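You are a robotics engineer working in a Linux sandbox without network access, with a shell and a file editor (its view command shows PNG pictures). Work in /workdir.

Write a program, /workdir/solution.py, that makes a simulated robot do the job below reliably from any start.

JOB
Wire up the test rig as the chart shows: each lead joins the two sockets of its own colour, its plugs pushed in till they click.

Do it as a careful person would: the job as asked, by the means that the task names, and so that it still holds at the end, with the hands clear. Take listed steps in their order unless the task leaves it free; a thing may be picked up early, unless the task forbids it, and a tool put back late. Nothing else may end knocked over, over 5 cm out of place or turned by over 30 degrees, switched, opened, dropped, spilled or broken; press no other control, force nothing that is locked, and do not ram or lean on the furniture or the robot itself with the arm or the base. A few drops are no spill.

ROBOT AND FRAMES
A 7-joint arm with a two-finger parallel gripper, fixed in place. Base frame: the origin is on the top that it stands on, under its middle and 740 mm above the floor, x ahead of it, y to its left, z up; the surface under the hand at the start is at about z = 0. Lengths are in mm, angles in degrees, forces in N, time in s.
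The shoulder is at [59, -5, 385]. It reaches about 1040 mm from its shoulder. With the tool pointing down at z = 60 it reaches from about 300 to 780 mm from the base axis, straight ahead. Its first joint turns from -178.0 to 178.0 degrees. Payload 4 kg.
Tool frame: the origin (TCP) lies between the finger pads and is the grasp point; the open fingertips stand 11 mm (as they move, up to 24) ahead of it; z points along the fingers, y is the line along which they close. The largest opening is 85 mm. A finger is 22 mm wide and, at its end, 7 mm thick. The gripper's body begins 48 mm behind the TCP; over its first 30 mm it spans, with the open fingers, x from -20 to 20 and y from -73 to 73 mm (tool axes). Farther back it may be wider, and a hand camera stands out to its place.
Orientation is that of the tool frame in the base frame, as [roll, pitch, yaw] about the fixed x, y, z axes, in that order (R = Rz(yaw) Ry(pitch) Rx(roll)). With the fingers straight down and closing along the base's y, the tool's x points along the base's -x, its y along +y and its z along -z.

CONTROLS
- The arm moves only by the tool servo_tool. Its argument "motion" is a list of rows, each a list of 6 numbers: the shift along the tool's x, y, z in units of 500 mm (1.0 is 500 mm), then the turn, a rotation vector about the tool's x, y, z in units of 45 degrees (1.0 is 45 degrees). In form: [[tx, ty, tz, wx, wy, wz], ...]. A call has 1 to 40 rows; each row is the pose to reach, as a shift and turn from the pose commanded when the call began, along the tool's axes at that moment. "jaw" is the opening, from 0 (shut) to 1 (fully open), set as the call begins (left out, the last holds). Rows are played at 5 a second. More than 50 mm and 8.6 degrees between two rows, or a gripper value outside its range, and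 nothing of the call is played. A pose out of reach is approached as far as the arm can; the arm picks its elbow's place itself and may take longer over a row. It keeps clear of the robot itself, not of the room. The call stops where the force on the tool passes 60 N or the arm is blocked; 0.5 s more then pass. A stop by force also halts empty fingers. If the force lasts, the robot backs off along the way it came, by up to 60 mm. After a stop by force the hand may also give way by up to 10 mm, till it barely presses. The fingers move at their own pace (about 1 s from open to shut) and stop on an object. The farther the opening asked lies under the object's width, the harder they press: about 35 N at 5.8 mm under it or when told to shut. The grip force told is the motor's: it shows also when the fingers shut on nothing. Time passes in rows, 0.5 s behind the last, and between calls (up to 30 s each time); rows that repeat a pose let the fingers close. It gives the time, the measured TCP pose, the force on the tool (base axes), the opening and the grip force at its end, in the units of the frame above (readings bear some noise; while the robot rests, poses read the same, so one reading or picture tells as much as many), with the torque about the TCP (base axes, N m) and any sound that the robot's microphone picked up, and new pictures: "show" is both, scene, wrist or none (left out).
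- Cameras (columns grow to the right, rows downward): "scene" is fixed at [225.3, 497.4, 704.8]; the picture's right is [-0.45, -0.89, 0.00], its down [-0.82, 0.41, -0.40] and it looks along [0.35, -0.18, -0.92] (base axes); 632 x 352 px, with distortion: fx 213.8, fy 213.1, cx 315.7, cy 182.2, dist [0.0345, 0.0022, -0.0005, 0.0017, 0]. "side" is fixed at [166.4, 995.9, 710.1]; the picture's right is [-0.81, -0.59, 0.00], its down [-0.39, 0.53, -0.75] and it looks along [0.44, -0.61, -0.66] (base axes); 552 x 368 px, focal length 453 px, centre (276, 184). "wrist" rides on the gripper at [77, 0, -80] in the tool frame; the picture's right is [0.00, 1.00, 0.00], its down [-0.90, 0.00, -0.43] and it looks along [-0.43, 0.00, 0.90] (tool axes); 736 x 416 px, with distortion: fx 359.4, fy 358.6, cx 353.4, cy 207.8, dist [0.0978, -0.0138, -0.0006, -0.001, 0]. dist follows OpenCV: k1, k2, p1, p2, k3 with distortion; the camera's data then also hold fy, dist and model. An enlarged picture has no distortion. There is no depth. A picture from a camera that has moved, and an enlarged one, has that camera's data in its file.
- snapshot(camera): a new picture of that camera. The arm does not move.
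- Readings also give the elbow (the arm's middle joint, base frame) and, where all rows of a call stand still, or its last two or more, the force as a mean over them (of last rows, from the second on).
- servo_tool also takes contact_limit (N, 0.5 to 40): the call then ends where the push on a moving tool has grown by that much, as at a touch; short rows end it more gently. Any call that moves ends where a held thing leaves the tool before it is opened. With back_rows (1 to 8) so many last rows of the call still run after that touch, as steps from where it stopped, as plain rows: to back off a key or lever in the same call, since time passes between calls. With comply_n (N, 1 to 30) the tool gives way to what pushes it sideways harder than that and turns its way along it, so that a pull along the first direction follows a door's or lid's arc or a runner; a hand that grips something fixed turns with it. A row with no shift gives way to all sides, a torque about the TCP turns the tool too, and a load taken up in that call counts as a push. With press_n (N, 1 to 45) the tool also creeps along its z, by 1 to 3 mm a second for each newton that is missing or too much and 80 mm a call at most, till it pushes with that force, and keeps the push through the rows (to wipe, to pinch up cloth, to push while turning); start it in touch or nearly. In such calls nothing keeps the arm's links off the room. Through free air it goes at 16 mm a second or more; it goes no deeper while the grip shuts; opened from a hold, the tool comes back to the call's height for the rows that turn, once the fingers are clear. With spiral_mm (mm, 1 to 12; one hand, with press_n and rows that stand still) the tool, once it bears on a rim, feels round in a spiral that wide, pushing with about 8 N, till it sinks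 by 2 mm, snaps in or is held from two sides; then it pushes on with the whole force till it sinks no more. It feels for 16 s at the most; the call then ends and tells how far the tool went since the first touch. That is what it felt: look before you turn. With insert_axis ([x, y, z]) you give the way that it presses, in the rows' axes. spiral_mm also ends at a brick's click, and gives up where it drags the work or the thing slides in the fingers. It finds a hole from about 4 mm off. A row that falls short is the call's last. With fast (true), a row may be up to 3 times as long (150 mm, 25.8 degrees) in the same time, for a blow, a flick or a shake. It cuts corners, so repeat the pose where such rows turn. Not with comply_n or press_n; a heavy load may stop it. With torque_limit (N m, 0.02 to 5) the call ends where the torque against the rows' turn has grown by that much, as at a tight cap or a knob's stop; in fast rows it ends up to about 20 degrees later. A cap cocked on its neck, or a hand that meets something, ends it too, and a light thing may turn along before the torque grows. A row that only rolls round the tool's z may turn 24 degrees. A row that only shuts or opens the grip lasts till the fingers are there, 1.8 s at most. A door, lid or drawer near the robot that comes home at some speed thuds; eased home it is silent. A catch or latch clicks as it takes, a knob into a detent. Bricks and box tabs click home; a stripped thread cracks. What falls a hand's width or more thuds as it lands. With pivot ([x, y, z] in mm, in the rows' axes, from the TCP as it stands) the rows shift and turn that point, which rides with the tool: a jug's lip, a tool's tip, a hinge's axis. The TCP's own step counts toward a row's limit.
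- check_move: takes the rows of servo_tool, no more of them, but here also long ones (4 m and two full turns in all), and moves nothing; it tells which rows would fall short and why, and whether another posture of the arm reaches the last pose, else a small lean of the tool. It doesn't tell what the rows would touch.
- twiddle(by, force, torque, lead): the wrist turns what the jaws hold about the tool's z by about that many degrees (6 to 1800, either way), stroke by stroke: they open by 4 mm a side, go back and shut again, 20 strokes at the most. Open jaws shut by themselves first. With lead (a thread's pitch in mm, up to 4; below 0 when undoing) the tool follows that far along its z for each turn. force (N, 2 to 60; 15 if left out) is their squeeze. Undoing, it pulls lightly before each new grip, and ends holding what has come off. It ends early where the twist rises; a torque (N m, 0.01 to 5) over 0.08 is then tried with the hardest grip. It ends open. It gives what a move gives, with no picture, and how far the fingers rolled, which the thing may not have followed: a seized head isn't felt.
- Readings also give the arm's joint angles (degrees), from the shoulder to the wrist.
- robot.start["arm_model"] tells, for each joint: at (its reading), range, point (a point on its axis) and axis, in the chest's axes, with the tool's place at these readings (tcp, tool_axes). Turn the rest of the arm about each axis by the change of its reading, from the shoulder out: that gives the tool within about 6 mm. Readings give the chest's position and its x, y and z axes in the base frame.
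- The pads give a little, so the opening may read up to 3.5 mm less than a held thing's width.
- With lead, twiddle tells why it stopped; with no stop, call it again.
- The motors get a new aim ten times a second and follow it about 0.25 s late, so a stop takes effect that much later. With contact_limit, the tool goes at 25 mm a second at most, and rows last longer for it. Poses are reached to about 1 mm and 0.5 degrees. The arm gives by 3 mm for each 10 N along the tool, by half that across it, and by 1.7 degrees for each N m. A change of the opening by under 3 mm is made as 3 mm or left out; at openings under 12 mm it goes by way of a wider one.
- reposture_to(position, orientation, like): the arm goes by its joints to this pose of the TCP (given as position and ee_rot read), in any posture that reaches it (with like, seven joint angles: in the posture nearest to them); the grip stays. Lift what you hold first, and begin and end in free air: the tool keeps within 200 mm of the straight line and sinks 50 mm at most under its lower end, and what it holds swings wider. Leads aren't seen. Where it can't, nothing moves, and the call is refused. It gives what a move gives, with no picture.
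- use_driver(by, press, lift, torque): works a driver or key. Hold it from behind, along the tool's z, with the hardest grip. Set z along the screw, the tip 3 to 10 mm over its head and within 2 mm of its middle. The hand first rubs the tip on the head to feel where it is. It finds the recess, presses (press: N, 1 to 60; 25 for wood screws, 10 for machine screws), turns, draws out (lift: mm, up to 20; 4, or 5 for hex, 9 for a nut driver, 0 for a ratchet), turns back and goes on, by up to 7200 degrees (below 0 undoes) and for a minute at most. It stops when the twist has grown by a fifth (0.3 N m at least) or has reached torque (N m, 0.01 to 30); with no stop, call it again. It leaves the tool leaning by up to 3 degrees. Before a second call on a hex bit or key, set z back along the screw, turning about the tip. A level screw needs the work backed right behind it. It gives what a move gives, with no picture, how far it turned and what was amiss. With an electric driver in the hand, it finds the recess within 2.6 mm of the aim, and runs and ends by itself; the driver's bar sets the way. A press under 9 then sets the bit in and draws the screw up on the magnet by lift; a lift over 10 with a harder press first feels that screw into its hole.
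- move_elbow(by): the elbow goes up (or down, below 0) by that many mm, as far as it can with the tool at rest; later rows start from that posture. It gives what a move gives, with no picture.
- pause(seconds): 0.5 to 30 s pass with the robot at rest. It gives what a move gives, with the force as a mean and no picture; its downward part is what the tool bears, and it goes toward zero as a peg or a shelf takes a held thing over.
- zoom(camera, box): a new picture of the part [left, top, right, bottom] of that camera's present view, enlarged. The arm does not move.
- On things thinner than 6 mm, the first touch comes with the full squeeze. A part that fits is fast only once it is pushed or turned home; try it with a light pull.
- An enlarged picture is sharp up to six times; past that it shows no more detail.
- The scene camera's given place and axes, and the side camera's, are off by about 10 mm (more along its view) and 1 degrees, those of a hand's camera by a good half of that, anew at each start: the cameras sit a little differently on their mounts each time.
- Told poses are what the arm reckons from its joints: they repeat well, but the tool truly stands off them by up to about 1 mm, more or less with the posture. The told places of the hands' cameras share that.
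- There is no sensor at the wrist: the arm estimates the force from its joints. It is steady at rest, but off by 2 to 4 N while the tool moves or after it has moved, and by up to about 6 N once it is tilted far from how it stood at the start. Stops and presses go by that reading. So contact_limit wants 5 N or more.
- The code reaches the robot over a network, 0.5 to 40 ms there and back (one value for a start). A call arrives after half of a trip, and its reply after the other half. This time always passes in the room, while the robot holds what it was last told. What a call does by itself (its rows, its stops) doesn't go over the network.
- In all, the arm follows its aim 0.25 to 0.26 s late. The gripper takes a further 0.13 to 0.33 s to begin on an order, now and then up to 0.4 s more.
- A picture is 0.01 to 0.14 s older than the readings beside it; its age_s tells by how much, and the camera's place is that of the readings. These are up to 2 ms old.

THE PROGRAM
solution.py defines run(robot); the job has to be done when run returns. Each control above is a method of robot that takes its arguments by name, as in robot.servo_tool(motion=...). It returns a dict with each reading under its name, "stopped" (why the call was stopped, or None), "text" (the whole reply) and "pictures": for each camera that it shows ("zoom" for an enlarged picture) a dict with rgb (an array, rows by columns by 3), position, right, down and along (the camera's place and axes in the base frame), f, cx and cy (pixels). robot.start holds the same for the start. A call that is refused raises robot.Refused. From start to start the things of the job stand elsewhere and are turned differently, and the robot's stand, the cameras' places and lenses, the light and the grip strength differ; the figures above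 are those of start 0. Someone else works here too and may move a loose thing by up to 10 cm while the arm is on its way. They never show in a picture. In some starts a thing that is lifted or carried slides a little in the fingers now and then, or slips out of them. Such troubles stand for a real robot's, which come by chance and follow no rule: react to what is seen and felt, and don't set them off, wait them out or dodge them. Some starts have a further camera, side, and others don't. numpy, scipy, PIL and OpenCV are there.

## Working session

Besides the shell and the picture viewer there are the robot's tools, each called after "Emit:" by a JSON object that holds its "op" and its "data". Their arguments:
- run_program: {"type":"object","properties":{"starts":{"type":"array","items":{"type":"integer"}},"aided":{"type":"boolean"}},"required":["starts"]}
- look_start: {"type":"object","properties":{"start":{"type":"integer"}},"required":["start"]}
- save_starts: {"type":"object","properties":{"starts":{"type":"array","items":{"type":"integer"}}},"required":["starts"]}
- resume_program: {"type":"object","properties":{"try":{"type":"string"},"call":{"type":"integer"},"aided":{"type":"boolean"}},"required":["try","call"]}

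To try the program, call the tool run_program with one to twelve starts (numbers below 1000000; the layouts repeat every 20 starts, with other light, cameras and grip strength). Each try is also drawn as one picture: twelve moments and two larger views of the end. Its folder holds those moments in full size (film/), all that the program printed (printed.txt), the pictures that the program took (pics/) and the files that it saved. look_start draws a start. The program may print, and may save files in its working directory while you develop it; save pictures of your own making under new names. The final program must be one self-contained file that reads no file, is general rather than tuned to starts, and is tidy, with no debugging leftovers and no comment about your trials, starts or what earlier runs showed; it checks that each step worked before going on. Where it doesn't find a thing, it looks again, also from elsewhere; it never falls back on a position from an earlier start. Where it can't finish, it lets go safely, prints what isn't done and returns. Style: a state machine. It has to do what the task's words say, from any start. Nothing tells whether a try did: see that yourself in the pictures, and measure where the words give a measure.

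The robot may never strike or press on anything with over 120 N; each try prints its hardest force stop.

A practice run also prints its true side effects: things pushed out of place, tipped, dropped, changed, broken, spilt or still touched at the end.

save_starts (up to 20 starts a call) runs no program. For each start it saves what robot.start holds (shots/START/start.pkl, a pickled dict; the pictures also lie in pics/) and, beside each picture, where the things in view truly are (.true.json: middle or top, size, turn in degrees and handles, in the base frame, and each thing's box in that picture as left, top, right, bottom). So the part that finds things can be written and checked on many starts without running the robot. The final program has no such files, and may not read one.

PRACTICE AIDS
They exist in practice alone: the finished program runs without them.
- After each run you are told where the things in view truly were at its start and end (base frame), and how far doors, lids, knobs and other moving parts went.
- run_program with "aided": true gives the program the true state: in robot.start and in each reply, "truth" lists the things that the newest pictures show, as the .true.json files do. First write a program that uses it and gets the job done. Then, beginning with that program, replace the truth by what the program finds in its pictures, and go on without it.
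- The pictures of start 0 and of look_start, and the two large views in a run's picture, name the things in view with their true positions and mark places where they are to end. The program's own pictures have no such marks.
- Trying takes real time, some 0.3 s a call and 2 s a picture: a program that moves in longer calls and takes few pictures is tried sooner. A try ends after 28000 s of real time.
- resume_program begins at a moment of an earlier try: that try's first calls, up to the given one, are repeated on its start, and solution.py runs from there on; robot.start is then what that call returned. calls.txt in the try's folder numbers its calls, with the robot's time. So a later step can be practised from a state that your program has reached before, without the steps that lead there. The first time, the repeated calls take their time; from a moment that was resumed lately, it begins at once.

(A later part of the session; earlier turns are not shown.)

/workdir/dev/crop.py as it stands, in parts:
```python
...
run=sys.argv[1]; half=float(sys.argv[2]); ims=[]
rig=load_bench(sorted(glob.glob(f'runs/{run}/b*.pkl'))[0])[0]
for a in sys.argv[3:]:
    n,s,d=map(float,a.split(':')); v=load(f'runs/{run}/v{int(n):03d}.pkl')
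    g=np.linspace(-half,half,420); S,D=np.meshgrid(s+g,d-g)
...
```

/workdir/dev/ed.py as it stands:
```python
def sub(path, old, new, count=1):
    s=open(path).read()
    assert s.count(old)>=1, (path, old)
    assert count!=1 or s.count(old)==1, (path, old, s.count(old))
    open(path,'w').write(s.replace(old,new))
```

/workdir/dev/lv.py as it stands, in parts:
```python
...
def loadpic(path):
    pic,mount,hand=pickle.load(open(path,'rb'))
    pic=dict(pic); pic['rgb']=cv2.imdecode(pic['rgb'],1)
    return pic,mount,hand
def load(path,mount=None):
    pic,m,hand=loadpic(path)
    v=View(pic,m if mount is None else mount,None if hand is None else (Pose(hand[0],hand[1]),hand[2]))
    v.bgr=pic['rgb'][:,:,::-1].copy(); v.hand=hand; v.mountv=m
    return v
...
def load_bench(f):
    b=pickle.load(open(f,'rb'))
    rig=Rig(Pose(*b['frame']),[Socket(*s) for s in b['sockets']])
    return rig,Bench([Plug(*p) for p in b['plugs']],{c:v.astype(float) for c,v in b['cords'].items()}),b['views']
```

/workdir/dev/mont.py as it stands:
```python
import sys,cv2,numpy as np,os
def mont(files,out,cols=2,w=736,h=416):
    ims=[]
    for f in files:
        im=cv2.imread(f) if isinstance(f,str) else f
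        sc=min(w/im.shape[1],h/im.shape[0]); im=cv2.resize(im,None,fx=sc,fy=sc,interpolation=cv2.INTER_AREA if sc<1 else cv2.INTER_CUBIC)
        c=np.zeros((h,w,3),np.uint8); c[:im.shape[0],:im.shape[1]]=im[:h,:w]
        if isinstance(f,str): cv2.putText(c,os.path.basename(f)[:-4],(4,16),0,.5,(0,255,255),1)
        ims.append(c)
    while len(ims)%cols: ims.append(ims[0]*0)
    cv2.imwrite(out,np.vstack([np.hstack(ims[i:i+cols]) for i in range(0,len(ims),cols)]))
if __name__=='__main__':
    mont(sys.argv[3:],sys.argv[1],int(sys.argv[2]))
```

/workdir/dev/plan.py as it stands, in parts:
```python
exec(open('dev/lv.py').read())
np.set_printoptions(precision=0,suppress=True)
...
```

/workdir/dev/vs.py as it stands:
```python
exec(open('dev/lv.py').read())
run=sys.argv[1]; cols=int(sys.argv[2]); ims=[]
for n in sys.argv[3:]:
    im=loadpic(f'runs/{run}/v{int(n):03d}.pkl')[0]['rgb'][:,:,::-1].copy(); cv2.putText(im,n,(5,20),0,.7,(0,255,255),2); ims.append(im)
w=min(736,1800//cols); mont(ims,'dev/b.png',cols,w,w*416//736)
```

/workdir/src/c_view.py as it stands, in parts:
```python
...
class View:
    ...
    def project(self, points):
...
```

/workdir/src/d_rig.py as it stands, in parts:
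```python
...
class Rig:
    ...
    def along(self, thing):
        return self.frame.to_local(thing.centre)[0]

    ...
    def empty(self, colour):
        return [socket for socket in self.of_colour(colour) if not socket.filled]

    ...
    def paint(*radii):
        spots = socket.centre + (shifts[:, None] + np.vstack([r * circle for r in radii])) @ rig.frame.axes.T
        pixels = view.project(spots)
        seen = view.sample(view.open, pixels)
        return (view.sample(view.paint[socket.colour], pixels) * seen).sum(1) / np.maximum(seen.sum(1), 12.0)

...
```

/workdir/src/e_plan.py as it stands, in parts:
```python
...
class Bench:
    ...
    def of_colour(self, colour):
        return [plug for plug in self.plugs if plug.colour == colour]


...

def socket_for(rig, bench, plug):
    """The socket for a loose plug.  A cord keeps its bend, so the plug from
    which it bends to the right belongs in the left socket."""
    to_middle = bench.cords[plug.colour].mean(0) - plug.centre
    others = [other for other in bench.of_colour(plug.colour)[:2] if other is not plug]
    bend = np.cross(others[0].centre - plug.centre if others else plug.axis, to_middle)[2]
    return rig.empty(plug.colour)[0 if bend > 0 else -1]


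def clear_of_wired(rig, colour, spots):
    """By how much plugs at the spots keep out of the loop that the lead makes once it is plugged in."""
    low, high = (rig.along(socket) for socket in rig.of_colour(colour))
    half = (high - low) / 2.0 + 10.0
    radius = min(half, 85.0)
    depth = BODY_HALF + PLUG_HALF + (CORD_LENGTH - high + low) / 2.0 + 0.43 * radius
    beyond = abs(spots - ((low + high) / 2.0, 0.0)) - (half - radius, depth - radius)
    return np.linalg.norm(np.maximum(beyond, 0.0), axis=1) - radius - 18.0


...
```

View /workdir/dev/c.png

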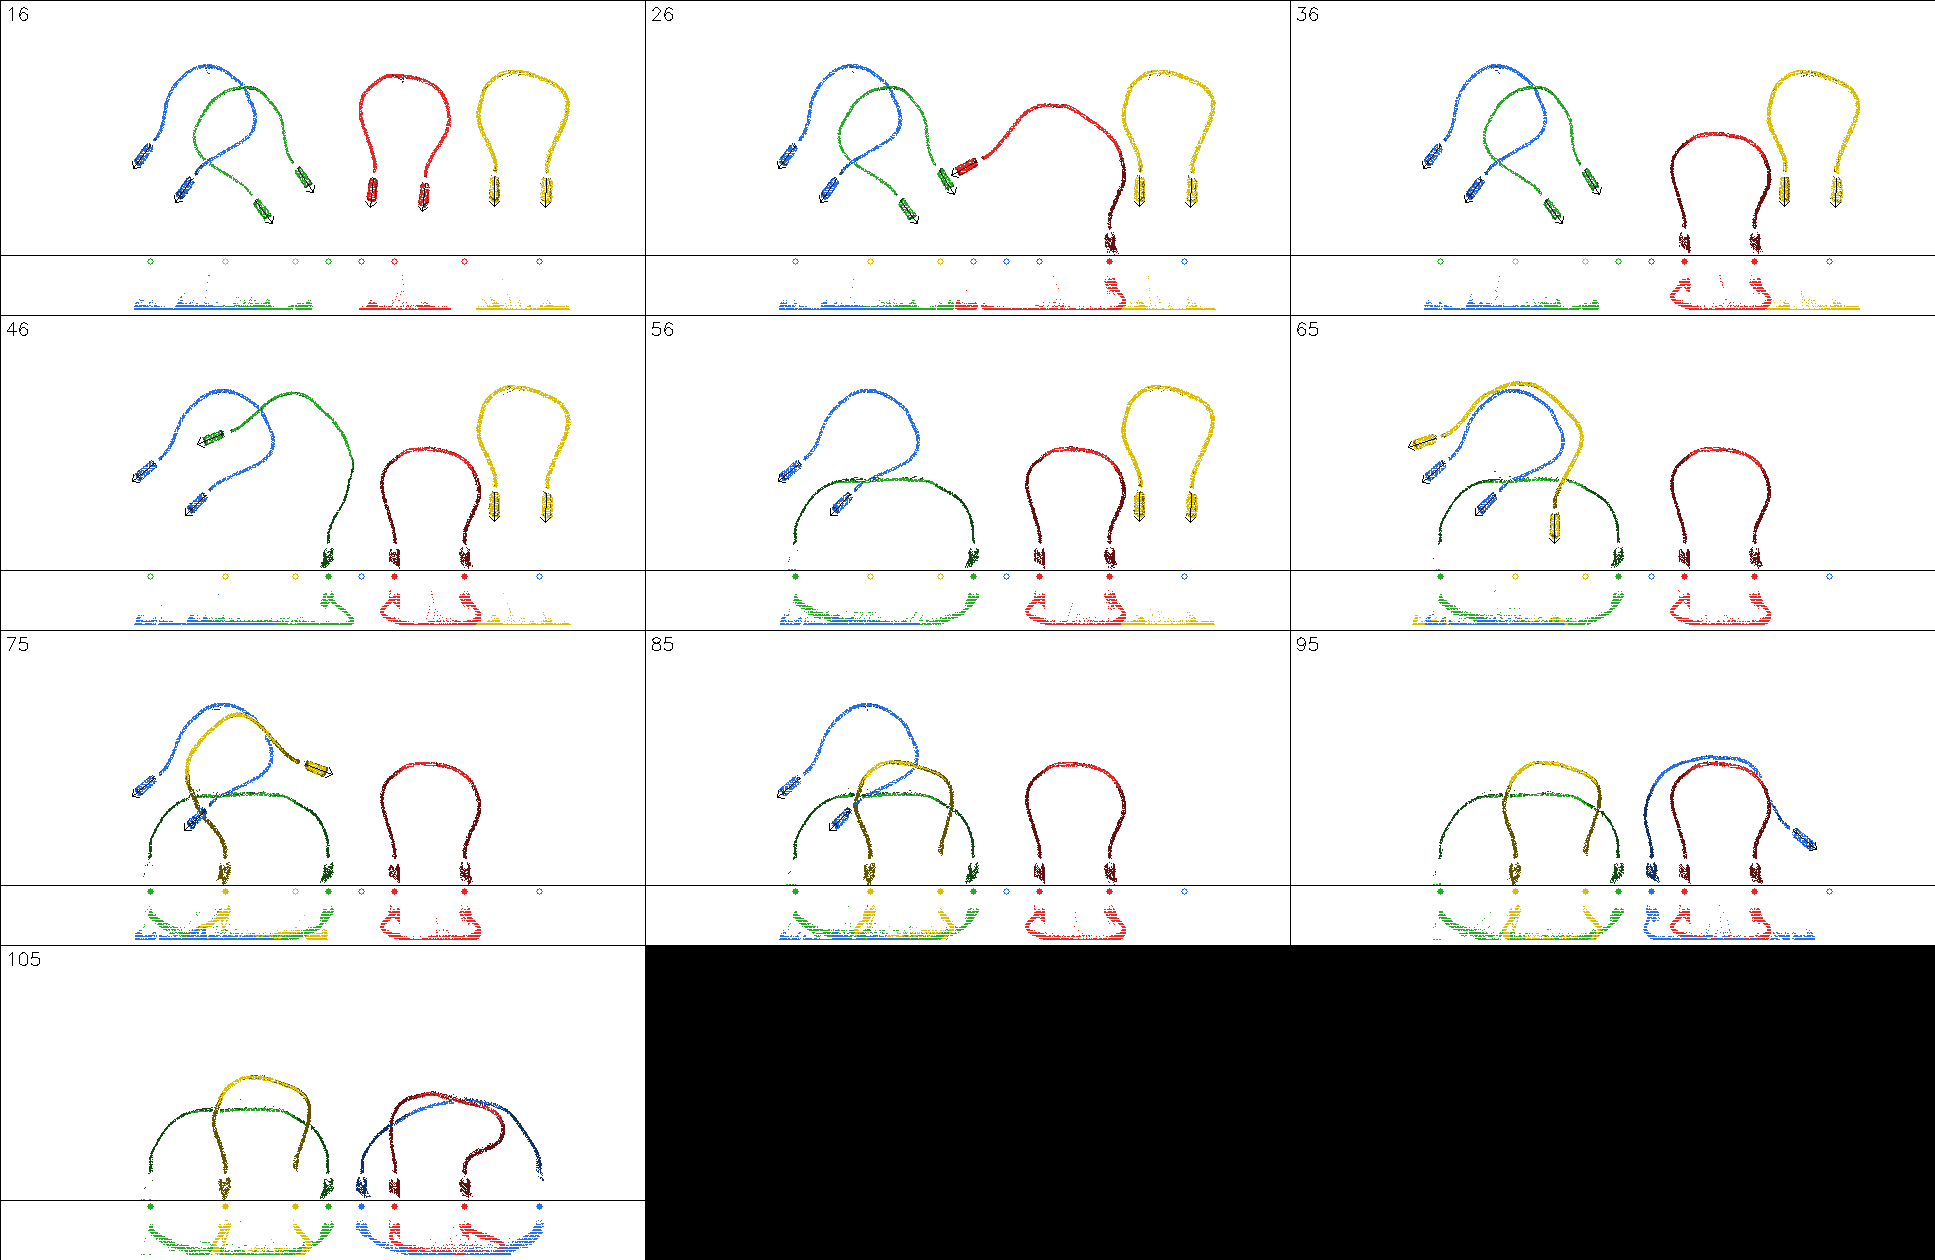

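View /workdir/dev/a.png

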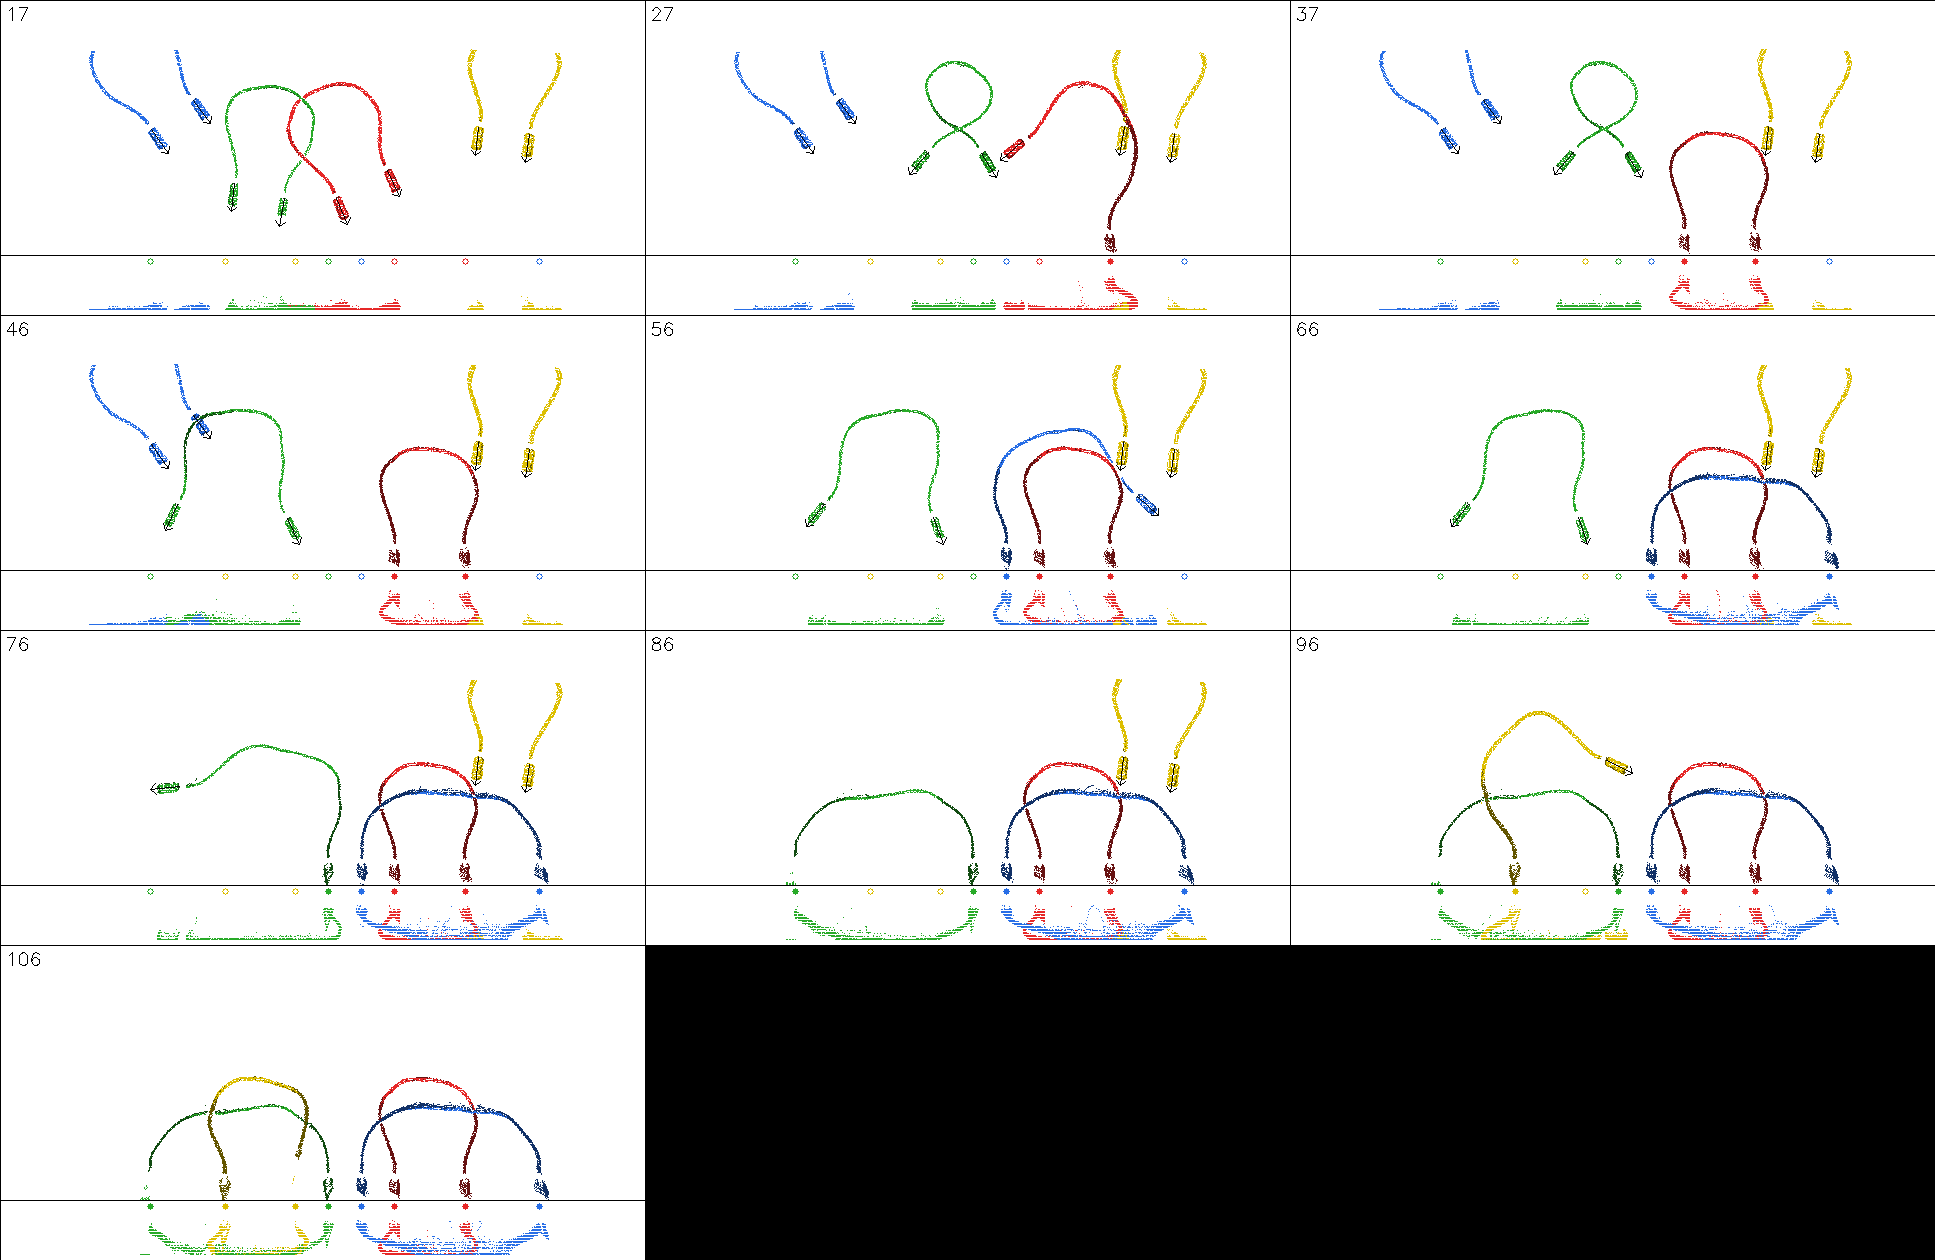

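```bash
cd /workdir && python3 - <<'E'
exec(open('dev/ed.py').read())
E='src/e_plan.py'
s=open(E).read()
a,b=s.index('def socket_for'),s.index('def clear_of_wired')
s=s[:a]+'''def socket_for(rig, bench, plug):
    """The socket for a loose plug.  A cord keeps its bend, so the plug from
    which it bends to the right belongs in the left socket."""
    towards = plug.axis
    for other in bench.of_colour(plug.colour)[:2]:
        if other is not plug:
            chord = other.centre - plug.centre
            crossed = chord @ (chord - 80.0 * (other.axis - plug.axis)) < 0
            towards = -chord if crossed else chord
    bend = np.cross(towards, bench.cords[plug.colour].mean(0) - plug.centre)[2]
    return rig.empty(plug.colour)[0 if bend > 0 else -1]


'''+s[b:]
open(E,'w').write(s)
E
head -12 runs/014_start15/log.txt | cut -c1-330; python3 dev/vs.py 014_start15 4 $(seq 3 14)
```

```text
[survey] call 5 t=5.6 v3 cpu 1
     calibrate mount [-1.6  3.1  5.6  0.5  0.1  0.2] at [519.9 298.6   0. ] 89.97 r[15.9  0.  40. ] r[110.   -0.   39.9] y[-116.1    0.    40. ] g[-72.1  -0.   40. ] b[-28.1   0.1  40. ] b[210.1  -0.   40. ] y[-210.1   -0.    39.9]
[survey] call 25 t=28.0 v13 cpu 3
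     calibrate mount [-1.6  3.1  5.8  0.5  0.1  0.2] at [520.  298.6   0. ] 89.96 r[15.9  0.  40. ] r[110.    0.1  40. ] g[-72.   -0.1  40. ] b[-28.2   0.   40. ] b[210.   -0.1  39.9] y[-116.    0.   40.] y[-210.   -0.   40.]
[survey] call 45 t=51.3 v23 cpu 4
     calibrate mount [-1.8  3.   5.7  0.5  0.2  0.2] at [470.1 298.6   0. ] 90.00 r[66.1  0.1 40.1] r[160.  -0.  40.] y[-65.9   0.   39.9] g[-21.9  -0.   40. ] b[22.2  0.  40. ] b[260.1  -0.1  40. ] y[-159.9    0.    39.8] g[-260.1   -0.1   39.9]
[look_over] call 65 t=74.3 v33 cpu 6
     bench [34, 35, 36, 37] red[29.9 90.1  6.4] h-22 p1 sc1.00; red[89.6 82.4  6.4] h-24 p1 sc1.00; yellow[166.1 170.4   6.4] h17 p1 sc1.00; yellow[ 97.5 153.    6.4] h17 p1 sc1.00; blue[-270.2   47.1    6.4] h31 p1 sc1.00; blue[-210.9   83.3    6.4] h31 p1 sc1.00; green[-140.4   51.4    6.4] h18 p1 sc0.99; green[-74.9  73.2   6
     options 1.3 b-270P[-330.  120.] | 2.1 r30P[  0. 135.] | 2.3 g-75P[-15. 135.] | 2.7 y97P[-45. 150.] | 6.3 g-140
     TASK blue[-270.2   47.1    6.4] h31 p1 sc1.00 park park [-330.  120.]
     bench [38, 39, 40] blue[-270.2   47.     6.4] h31 p1 sc1.00; blue[-211.2   82.7    6.4] h31 p1 sc1.00
     plan_grip blue[-270.2   47.     6.4] h31 p1 sc1.00 park park [-330.  120.] cost 0.85 held [-5.  -0.  20.8] lean 7 roll 0 ERR [-0.2 -0.3  0.4] h0 p0
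```

View /workdir/dev/b.png

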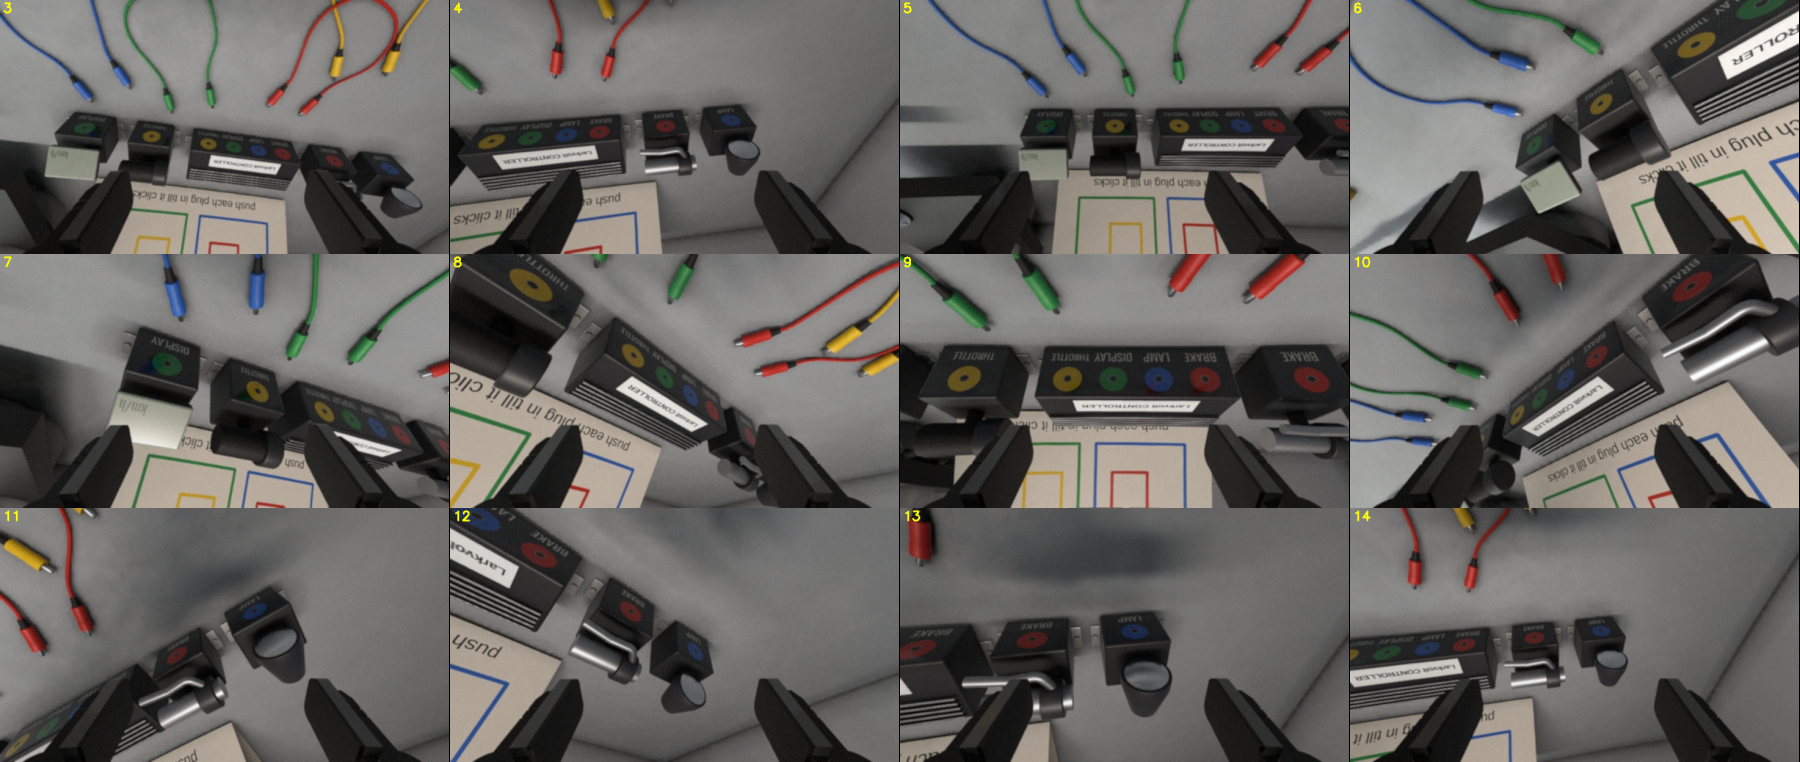

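```bash
cd /workdir && cat > dev/ringv.py <<'E'
exec(open('dev/lv.py').read())
run=sys.argv[1]; s=float(sys.argv[2])
rig=load_bench(sorted(glob.glob(f'runs/{run}/b*.pkl'))[0])[0]
m=loadpic(sorted(glob.glob(f'runs/{run}/v*.pkl'))[-1])[1]
sock=min(rig.sockets,key=lambda k:abs(rig.along(k)-s)); ims=[]
for n in sys.argv[3:]:
    v=load(f'runs/{run}/v{int(n):03d}.pkl',m); u,w=v.project(sock.centre).astype(int)
    if not (30<u<700 and 30<w<380): continue
    c=np.clip(v.bgr[w-30:w+30,u-30:u+30]*2.0,0,255).astype(np.uint8)
    p=cv2.cvtColor((v.paint[sock.colour][w-30:w+30,u-30:u+30]*255).astype(np.uint8),cv2.COLOR_GRAY2BGR)
    im=cv2.resize(np.hstack([c,p]),(480,240),interpolation=cv2.INTER_NEAREST); cv2.putText(im,n,(5,20),0,.7,(0,255,255),2); ims.append(im)
mont(ims,'dev/b.png',4,480,240)
E
python3 dev/ringv.py 014_start15 -260 3 5 6 7 15 16 17 25 26 27 28 29
```

```text
(no output)
```

View /workdir/dev/b.png

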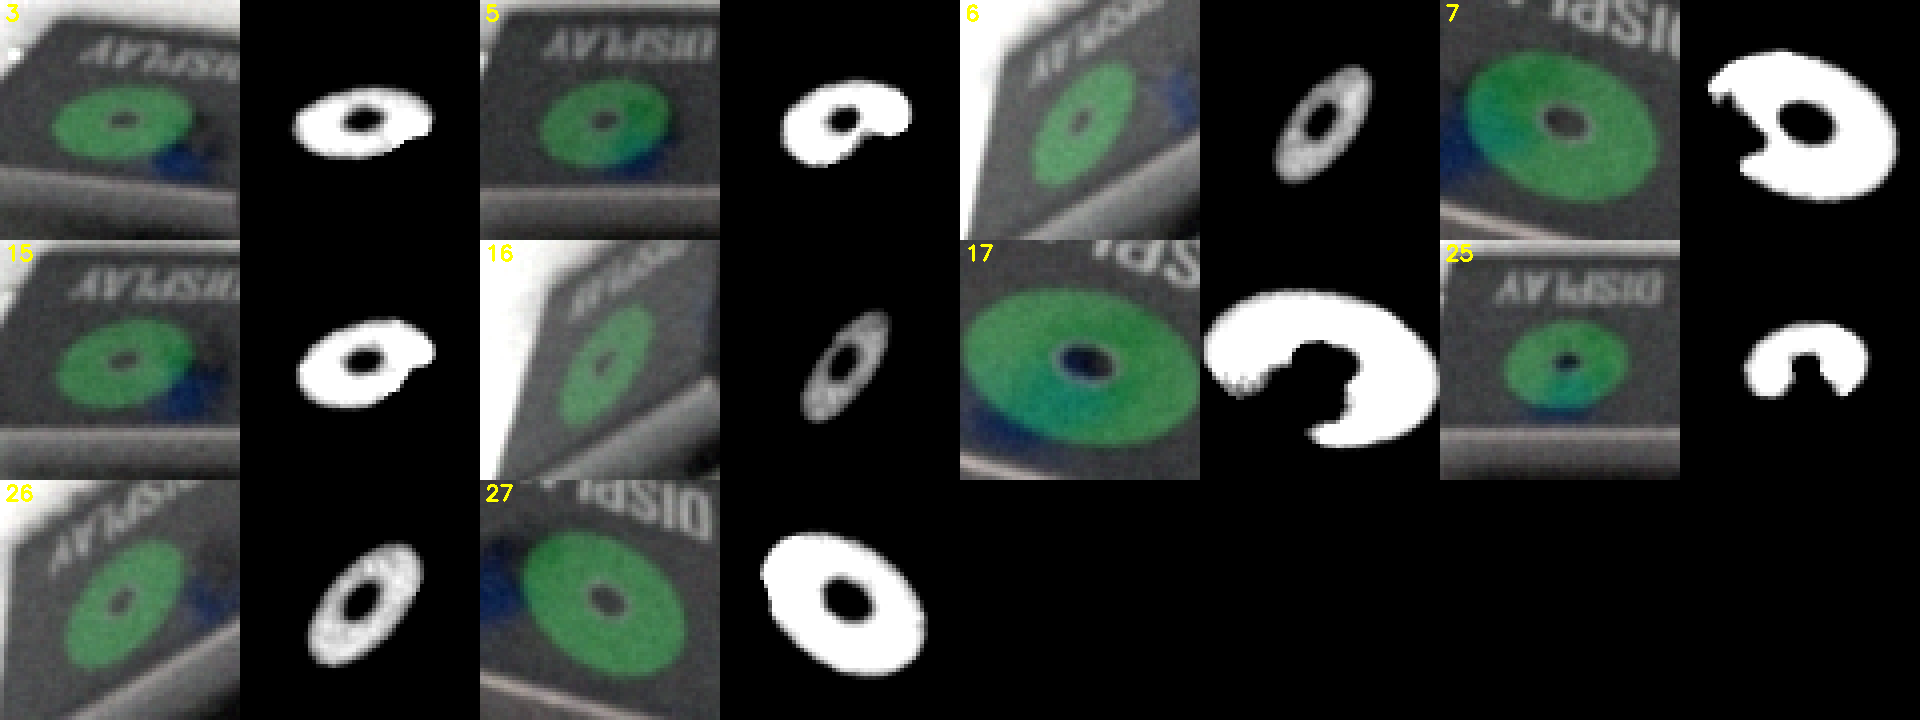

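```bash
cd /workdir && wc -l src/*.py && cat src/a_head.py src/b_arm.py
```

```text
  109 src/a_head.py
  108 src/b_arm.py
  293 src/c_view.py
  209 src/d_rig.py
  299 src/e_plan.py
  403 src/f_job.py
   98 src/z_debug.py
 1519 total
"""Wire up the test rig: each lead joins the two sockets of its own colour.

The sockets are measured with the hand camera, whose mount is calibrated on
them.  Then one plug after the other is found, gripped from above, measured in
the fingers and pushed home.  Lengths are in mm, angles in degrees, forces in N.
"""
import collections
import functools
import itertools
from dataclasses import dataclass

import cv2
import numpy as np
from scipy.optimize import least_squares
from scipy.spatial import ConvexHull, cKDTree
from scipy.spatial.transform import Rotation
from scipy.special import expit

UP = np.array([0.0, 0.0, 1.0])
HUES = {"red": 2, "yellow": 44, "green": 133, "blue": 218}

# A plug, along its axis from the middle of its body towards the pin.
BODY_HALF, BODY_RADIUS = 14.0, 6.0
COLLAR_FROM, COLLAR_RADIUS = 5.5, 6.5
PLUG_HALF = 24.0
LYING_HEIGHT, LYING_PITCH = 6.4, 1.4

# A lead.  Held by one plug at HANG_HEIGHT, it just touches the bench, HANG_OUT behind that plug.
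CORD_RADIUS, CORD_LENGTH = 2.0, 345.0
HANG_HEIGHT, HANG_OUT = 365.0, 72.0

# The rig.
RING_DIAMETER = 27.0
SOCKET_HEIGHT = 40.0
MODULE_HEIGHT, FITTINGS_HEIGHT, FITTINGS_SETBACK = 66.0, 126.0, 8.0

# The hand.
FINGER_TIP, PAD_HALF = 24.0, 11.0
FULL_OPENING, GRIP_OPENING = 85.0, 22.0
REACH = (265.0, 718.0)


# ---------------------------------------------------------------- geometry

def unit(v):
    v = np.asarray(v, float)
    return v / np.linalg.norm(v, axis=-1, keepdims=True)


def wrap(angle):
    return (angle + 180.0) % 360.0 - 180.0


def bearing(v):
    return float(np.degrees(np.arctan2(v[1], v[0])))


def direction(heading, pitch=0.0):
    h, p = np.broadcast_arrays(np.radians(heading), np.radians(pitch))
    return np.stack([np.cos(h) * np.cos(p), np.sin(h) * np.cos(p), np.sin(p)], -1)


def turn(rotvec):
    return Rotation.from_rotvec(rotvec, degrees=True).as_matrix()


def tool_axes(heading, lean=0.0, roll=0.0):
    """Fingers down, camera side towards heading.  lean tips the wrist to the
    camera's side; roll then turns the tool about the level line of heading."""
    x = direction(heading, -lean)
    z = direction(heading, -lean - 90.0)
    return turn(direction(heading) * roll) @ np.column_stack([x, np.cross(z, x), z])


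@dataclass
class Pose:
    position: np.ndarray
    axes: np.ndarray

    def shifted(self, by):
        return Pose(self.position + by, self.axes)

    def to_base(self, points):
        return self.position + np.asarray(points) @ self.axes.T

    def to_local(self, points):
        return (np.asarray(points) - self.position) @ self.axes


@dataclass(eq=False)
class Plug:
    colour: str
    centre: np.ndarray
    axis: np.ndarray
    score: float = 0.0

    @property
    def tip(self):
        return self.centre + PLUG_HALF * self.axis

    @property
    def pitch(self):
        return float(np.degrees(np.arcsin(self.axis[2])))

    def in_base(self, pose):
        return Plug(self.colour, pose.to_base(self.centre), pose.axes @ self.axis, self.score)

    def in_frame(self, pose):
        return Plug(self.colour, pose.to_local(self.centre), self.axis @ pose.axes, self.score)


# --------------------------------------------------------------------- arm

class Arm:
    """Moves the tool through base-frame poses and keeps the newest reading."""

    ROW_SHIFT, ROW_TURN, MAX_ROWS, MAX_CALLS = 45.0, 8.0, 40, 5

    def __init__(self, robot):
        self.robot = robot
        self.note(robot.start)
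        self.aim = self.pose
        model = robot.start["arm_model"]
        points = np.array(model["point"])
        self.shoulder = np.array(robot.start["chest position"]) + points[1]
        self.hand_length = np.linalg.norm(points[5] - model["tcp"])

    def note(self, reading):
        self.reading = reading
        axes = Rotation.from_euler("xyz", reading["ee_rot"], degrees=True).as_matrix()
        self.pose = Pose(np.array(reading["position"], float), axes)

    @property
    def heading(self):
        return bearing(self.pose.axes[:, 0])

    @property
    def opening(self):
        return self.reading["grip_width"]

    @property
    def clicked(self):
        return any(sound in str(self.reading.get("heard")) for sound in ("snap", "click"))

    def in_reach(self, pose):
        wrist = pose.position - self.hand_length * pose.axes[:, 2]
        return REACH[0] <= np.linalg.norm(wrist - self.shoulder) <= REACH[1]

    def wrist_roll(self, pose):
        """The last joint's angle at pose, and the tool's turn that leads there."""
        swing = wrap(bearing(pose.position - self.shoulder)
                     - bearing(self.pose.position - self.shoulder))
        now = self.reading["joint angles"][-1]
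        then = wrap(now + bearing(pose.axes[:, 0]) - self.heading - swing)
        return then, then - now + swing

    def upright(self, place, heading, lean=0.0, rolls_only=False):
        """The reachable pose place(axes) that is tilted least from the one asked."""
        tilts = itertools.product([0] if rolls_only else range(-36, 37, 3), range(-36, 37, 2))
        for more, roll in sorted(tilts, key=lambda tilt: np.hypot(*tilt)):
            axes = tool_axes(heading, lean + more, roll)
            pose = Pose(place(axes), axes)
            if self.in_reach(pose):
                return pose
        return None

    def path_to(self, goal, step):
        """Poses along a straight line, turning the way that the wrist allows."""
        start = self.aim
        spin = self.wrist_roll(goal)[1]
        rest = Rotation.from_matrix((turn(UP * spin) @ start.axes).T @ goal.axes).as_rotvec(degrees=True)
        shift = goal.position - start.position
        count = int(np.ceil(max(np.linalg.norm(shift) / step,
                                (abs(spin) + np.linalg.norm(rest)) / self.ROW_TURN, 1)))
        return [Pose(start.position + shift * k, turn(UP * spin * k) @ start.axes @ turn(rest * k))
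                for k in np.arange(1, count + 1) / count]

    def play(self, poses, **options):
        start = self.aim
        rows = [[*(start.to_local(pose.position) / 500.0),
                 *(Rotation.from_matrix(start.axes.T @ pose.axes).as_rotvec(degrees=True) / 45.0)]
                for pose in poses]
        self.note(self.robot.servo_tool(motion=[[float(v) for v in row] for row in rows], **options))
        stopped = self.reading["stopped"]
        self.aim = self.pose if stopped or "out of reach" in self.reading["text"] else poses[-1]
        return not stopped

    def move(self, goal, step=ROW_SHIFT, rest=0, **options):
        """Goes straight to goal; tells whether it got there without a stop."""
        for _ in range(self.MAX_CALLS):
            path = self.path_to(goal, step)
            spin = np.cumsum([np.degrees(Rotation.from_matrix(a.axes.T @ b.axes).magnitude())
                              for a, b in zip([self.aim] + path, path)])
            count = min(self.MAX_ROWS - rest, int(np.searchsorted(spin, 150.0)))
            if count == len(path):
                return self.play(path + [goal] * rest, **options)
            if not self.play(path[:count], **options):
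                break
        return False

    def reach(self, goal, **options):
        """Moves through free air and tells whether the tool is then at goal."""
        for _ in range(2):
            if not self.move(goal, rest=1, **options):
                return False
            if np.linalg.norm(self.pose.position - goal.position) < 3.0:
                return True
            self.aim = self.pose
        return False

    def rise(self, height, **options):
        """Goes straight up to that height, unless it is above it."""
        here = self.aim
        return self.move(here.shifted(UP * max(height - here.position[2], 0.0)), **options)

    def set_opening(self, width):
        self.play([self.aim], jaw=width / FULL_OPENING)
```

```bash
cd /workdir && cat src/d_rig.py
```

```text
# --------------------------------------------------------------------- rig

@dataclass(eq=False)
class Socket:
    colour: str
    centre: np.ndarray
    filled: bool = False

    def gap(self, plug):
        """How far the plug's body stands off the socket."""
        return np.linalg.norm(plug.centre - self.centre) - BODY_HALF


@dataclass
class Rig:
    """frame: on the bench under the sockets' middle; x along the row, y out of the faces."""
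    frame: Pose
    sockets: list

    @property
    def normal(self):
        return self.frame.axes[:, 1]

    @property
    def heading(self):
        return bearing(self.normal)

    def of_colour(self, colour):
        return sorted((socket for socket in self.sockets if socket.colour == colour), key=self.along)

    @property
    def complete(self):
        return all(len(self.of_colour(colour)) == 2 for colour in HUES)

    @property
    def wired(self):
        return all(socket.filled for socket in self.sockets)

    def along(self, thing):
        return self.frame.to_local(thing.centre)[0]

    def flat(self, points):
        """Points as spots on the bench: (along the row, out from the faces)."""
        return self.frame.to_local(points)[..., :2]

    def above(self, spot, height):
        return self.frame.to_base([*spot, height])

    def filled(self, colour):
        return [socket for socket in self.of_colour(colour) if socket.filled]

    def empty(self, colour):
        return [socket for socket in self.of_colour(colour) if not socket.filled]

    def room(self, points):
        """The least distance by which points keep in front of the modules."""
        _, out, height = self.frame.to_local(points).T
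        return np.select([height < MODULE_HEIGHT, height < FITTINGS_HEIGHT],
                         [out, out + FITTINGS_SETBACK], np.inf).min()

    def hide_rings(self, view):
        """Takes the sockets' rings out of the open part of the view."""
        circle = direction(np.arange(0.0, 360.0, 20.0))[:, [0, 2, 1]] @ self.frame.axes.T
        for socket in self.sockets:
            view.hide(socket.centre + (RING_DIAMETER / 2.0 + 1.0) * circle)


def rig_through(sockets, front):
    """The rig whose row runs through the sockets and that faces the point front."""
    centres = np.array([socket.centre for socket in sockets]) * [1, 1, 0]
    normal = np.cross(UP, np.linalg.svd(centres - centres.mean(0))[2][0])
    normal *= np.sign((front - centres.mean(0)) @ normal)
    row = np.cross(normal, UP)
    along = (centres - centres.mean(0)) @ row
    middle = centres.mean(0) + row * (along.min() + along.max()) / 2.0
    return Rig(Pose(middle, np.column_stack([row, normal, UP])), sockets)


@functools.lru_cache(16)
def find_rings(view):
    """Outlines (colour, pixels) of whole coloured rings with a hole, on a dark ground."""
    rings = []
    for colour, paint in view.paint.items():
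        strength = paint * view.chroma
        solid = (paint > 0.5) & (strength > 0.5 * cv2.dilate(strength, np.ones((5, 5), np.uint8)))
        for outline in cv2.findContours(solid.astype(np.uint8), cv2.RETR_EXTERNAL, cv2.CHAIN_APPROX_NONE)[0]:
            if cv2.contourArea(outline) < 50:
                continue
            pixels = outline[:, 0].astype(float)
            centre, size, angle = cv2.fitEllipse(outline)
            local = (pixels - centre) @ turn(UP * angle)[:2, :2] / (np.array(size) / 2.0)
            ragged = np.sqrt(np.mean((np.linalg.norm(local, axis=1) - 1.0) ** 2)) * min(size) / 2.0
            around = centre + (pixels - centre) * (1.25 + 4.0 / min(size))
            band = np.median(view.sample(view.chroma, centre + (pixels - centre) * 0.6))
            if (ragged < 0.35 + 0.012 * min(size) and view.sample(view.open, around).all()
                    and view.sample(view.dark, around).mean() > 0.6
                    and view.sample(view.chroma, np.array(centre)) < 0.85 * band):
                rings.append((colour, pixels))
    return rings


def rough_rig(views):
    """The longest row of rings that the views show, or None."""
    sockets = []
    for view in views:
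        for colour, pixels in find_rings(view):
            middle = cv2.fitEllipse(pixels.astype(np.float32))
            centre = view.on_plane(middle[0], UP * SOCKET_HEIGHT)[0]
            size = max(middle[1]) * view.camera.to_local(centre)[2] / view.lens[0, 0]
            known = any(s.colour == colour and np.linalg.norm(s.centre - centre) < 40.0 for s in sockets)
            if 0.7 < size / RING_DIAMETER < 1.6 and not known:
                sockets.append(Socket(colour, centre))
    row = []
    for a, b in itertools.combinations(sockets, 2):
        normal = unit(np.cross(UP, b.centre - a.centre))
        near = [s for s in sockets if abs((s.centre - a.centre) @ normal) < 15.0]
        row = max(row, near, key=len)
    return rig_through(row, views[0].camera.position) if len(row) >= 3 else None


def ring_sightings(views, rig):
    """(view, socket, picture plane point) for each ring's true middle in each view."""
    sightings = []
    for view in views:
        for colour, pixels in find_rings(view):
            on_face = rig.frame.to_local(view.on_plane(pixels, rig.frame.position, rig.normal))
            (x, z), size, _ = cv2.fitEllipse(on_face[:, [0, 2]].astype(np.float32))
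            centre = rig.frame.to_base([x, 0.0, z])
            for index, socket in enumerate(rig.sockets):
                if (socket.colour == colour and np.linalg.norm(socket.centre - centre) < 40.0
                        and 0.7 < min(size) / RING_DIAMETER and max(size) / RING_DIAMETER < 1.35):
                    local = view.camera.to_local(centre)
                    sightings.append((view, index, local[:2] / local[2]))
    return sightings


def calibrate(views):
    """Solves for the sockets and for the error of the hand camera's mount together.  Gives
    the rig of those sockets on which two views or more agree, or None, and the mount."""
    mount = np.zeros(6)
    for _ in range(3):
        rig = rough_rig(views)
        if rig is None:
            return None, mount
        sightings = ring_sightings(views, rig)
        start = rig.frame.to_local([socket.centre for socket in rig.sockets])

        def misfit(values):
            places, (offset, slope) = values[8:].reshape(-1, 3), values[6:8]
            centres = rig.frame.to_base(places)
            seen = [(view.told.to_local(centres[i]) - values[:3]) @ turn(values[3:6]) for view, i, _ in sightings]
            pixels = [(at[:2] / at[2] - flat) * view.lens[0, 0] for at, (view, _, flat) in zip(seen, sightings)]
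            return np.concatenate([np.ravel(pixels) / 0.4, values[:3] / 8.0, values[3:6],
                                   (places[:, 1] - offset - slope * places[:, 0]) / 0.3,
                                   (places[:, 2] - SOCKET_HEIGHT) / 0.3, (places - start).ravel() / 100.0])

        fit = least_squares(misfit, np.concatenate([mount, [0.0, 0.0], start.ravel()]),
                            loss="soft_l1", x_scale="jac", max_nfev=60)
        mount = fit.x[:6]
        for view in views:
            view.remount(mount)
    agree = np.linalg.norm(fit.fun[:2 * len(sightings)].reshape(-1, 2), axis=1) < 4.0
    counts = collections.Counter(i for (_, i, _), good in zip(sightings, agree) if good)
    centres = rig.frame.to_base(fit.x[8:].reshape(-1, 3))
    sockets = [Socket(rig.sockets[i].colour, centres[i]) for i, count in counts.items() if count >= 2]
    return rig_through(sockets, views[0].camera.position) if len(sockets) >= 3 else None, mount


def plug_at_socket(views, rig, socket):
    """The plug that the views show in the socket, roughly; None if it is empty."""
    gaps, droops = np.reshape(np.meshgrid(np.arange(-2.0, 12.0), np.arange(-8.0, 29.0, 4.0)), (2, -1))
    axes = direction(rig.heading + 180.0, droops)
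    centres = socket.centre - axes * (BODY_HALF + gaps)[:, None]
    scores = joint_match(views, socket.colour, centres, axes)
    good = scores > scores.max() - 0.04
    plug = Plug(socket.colour, centres[good].mean(0), unit(axes[good].mean(0)), scores.max())
    return plug if plug.score > 0.4 else None


def measure_seating(views, rig):
    """The plug in each filled socket, fitted to the part that stands clear of the ring."""
    rough = {socket: plug_at_socket(views, rig, socket) for socket in rig.sockets}
    for view in views:
        rig.hide_rings(view)

    def fit(socket, plug):
        def pose_of(change):
            axis = direction(rig.heading + 180.0 + change[1], change[2])
            return socket.centre - axis * (BODY_HALF + socket.gap(plug) + change[0]), axis
        return fit_plug(views, plug, pose_of, np.array([5.0, 3.0, 3.0]))

    return {socket: fit(socket, plug) for socket, plug in rough.items() if plug}


def hole_offset(view, rig, socket):
    """How far along the row the socket's hole shows from where it is expected, or None."""
    shifts = np.array(list(itertools.product(np.arange(-4.0, 4.01, 0.1), [0.0], np.arange(-4.0, 4.01, 0.2))))
    circle = direction(np.arange(0.0, 360.0, 10.0))[:, [0, 2, 1]]

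    def paint(*radii):
        spots = socket.centre + (shifts[:, None] + np.vstack([r * circle for r in radii])) @ rig.frame.axes.T
        pixels = view.project(spots)
        seen = view.sample(view.open, pixels)
        return (view.sample(view.paint[socket.colour], pixels) * seen).sum(1) / np.maximum(seen.sum(1), 12.0)

    contrast = paint(4.0, 4.6) - paint(2.2, 2.8, 3.3)
    return shifts[contrast > contrast.max() - 0.03, 0].mean() if contrast.max() > 0.6 else None
```

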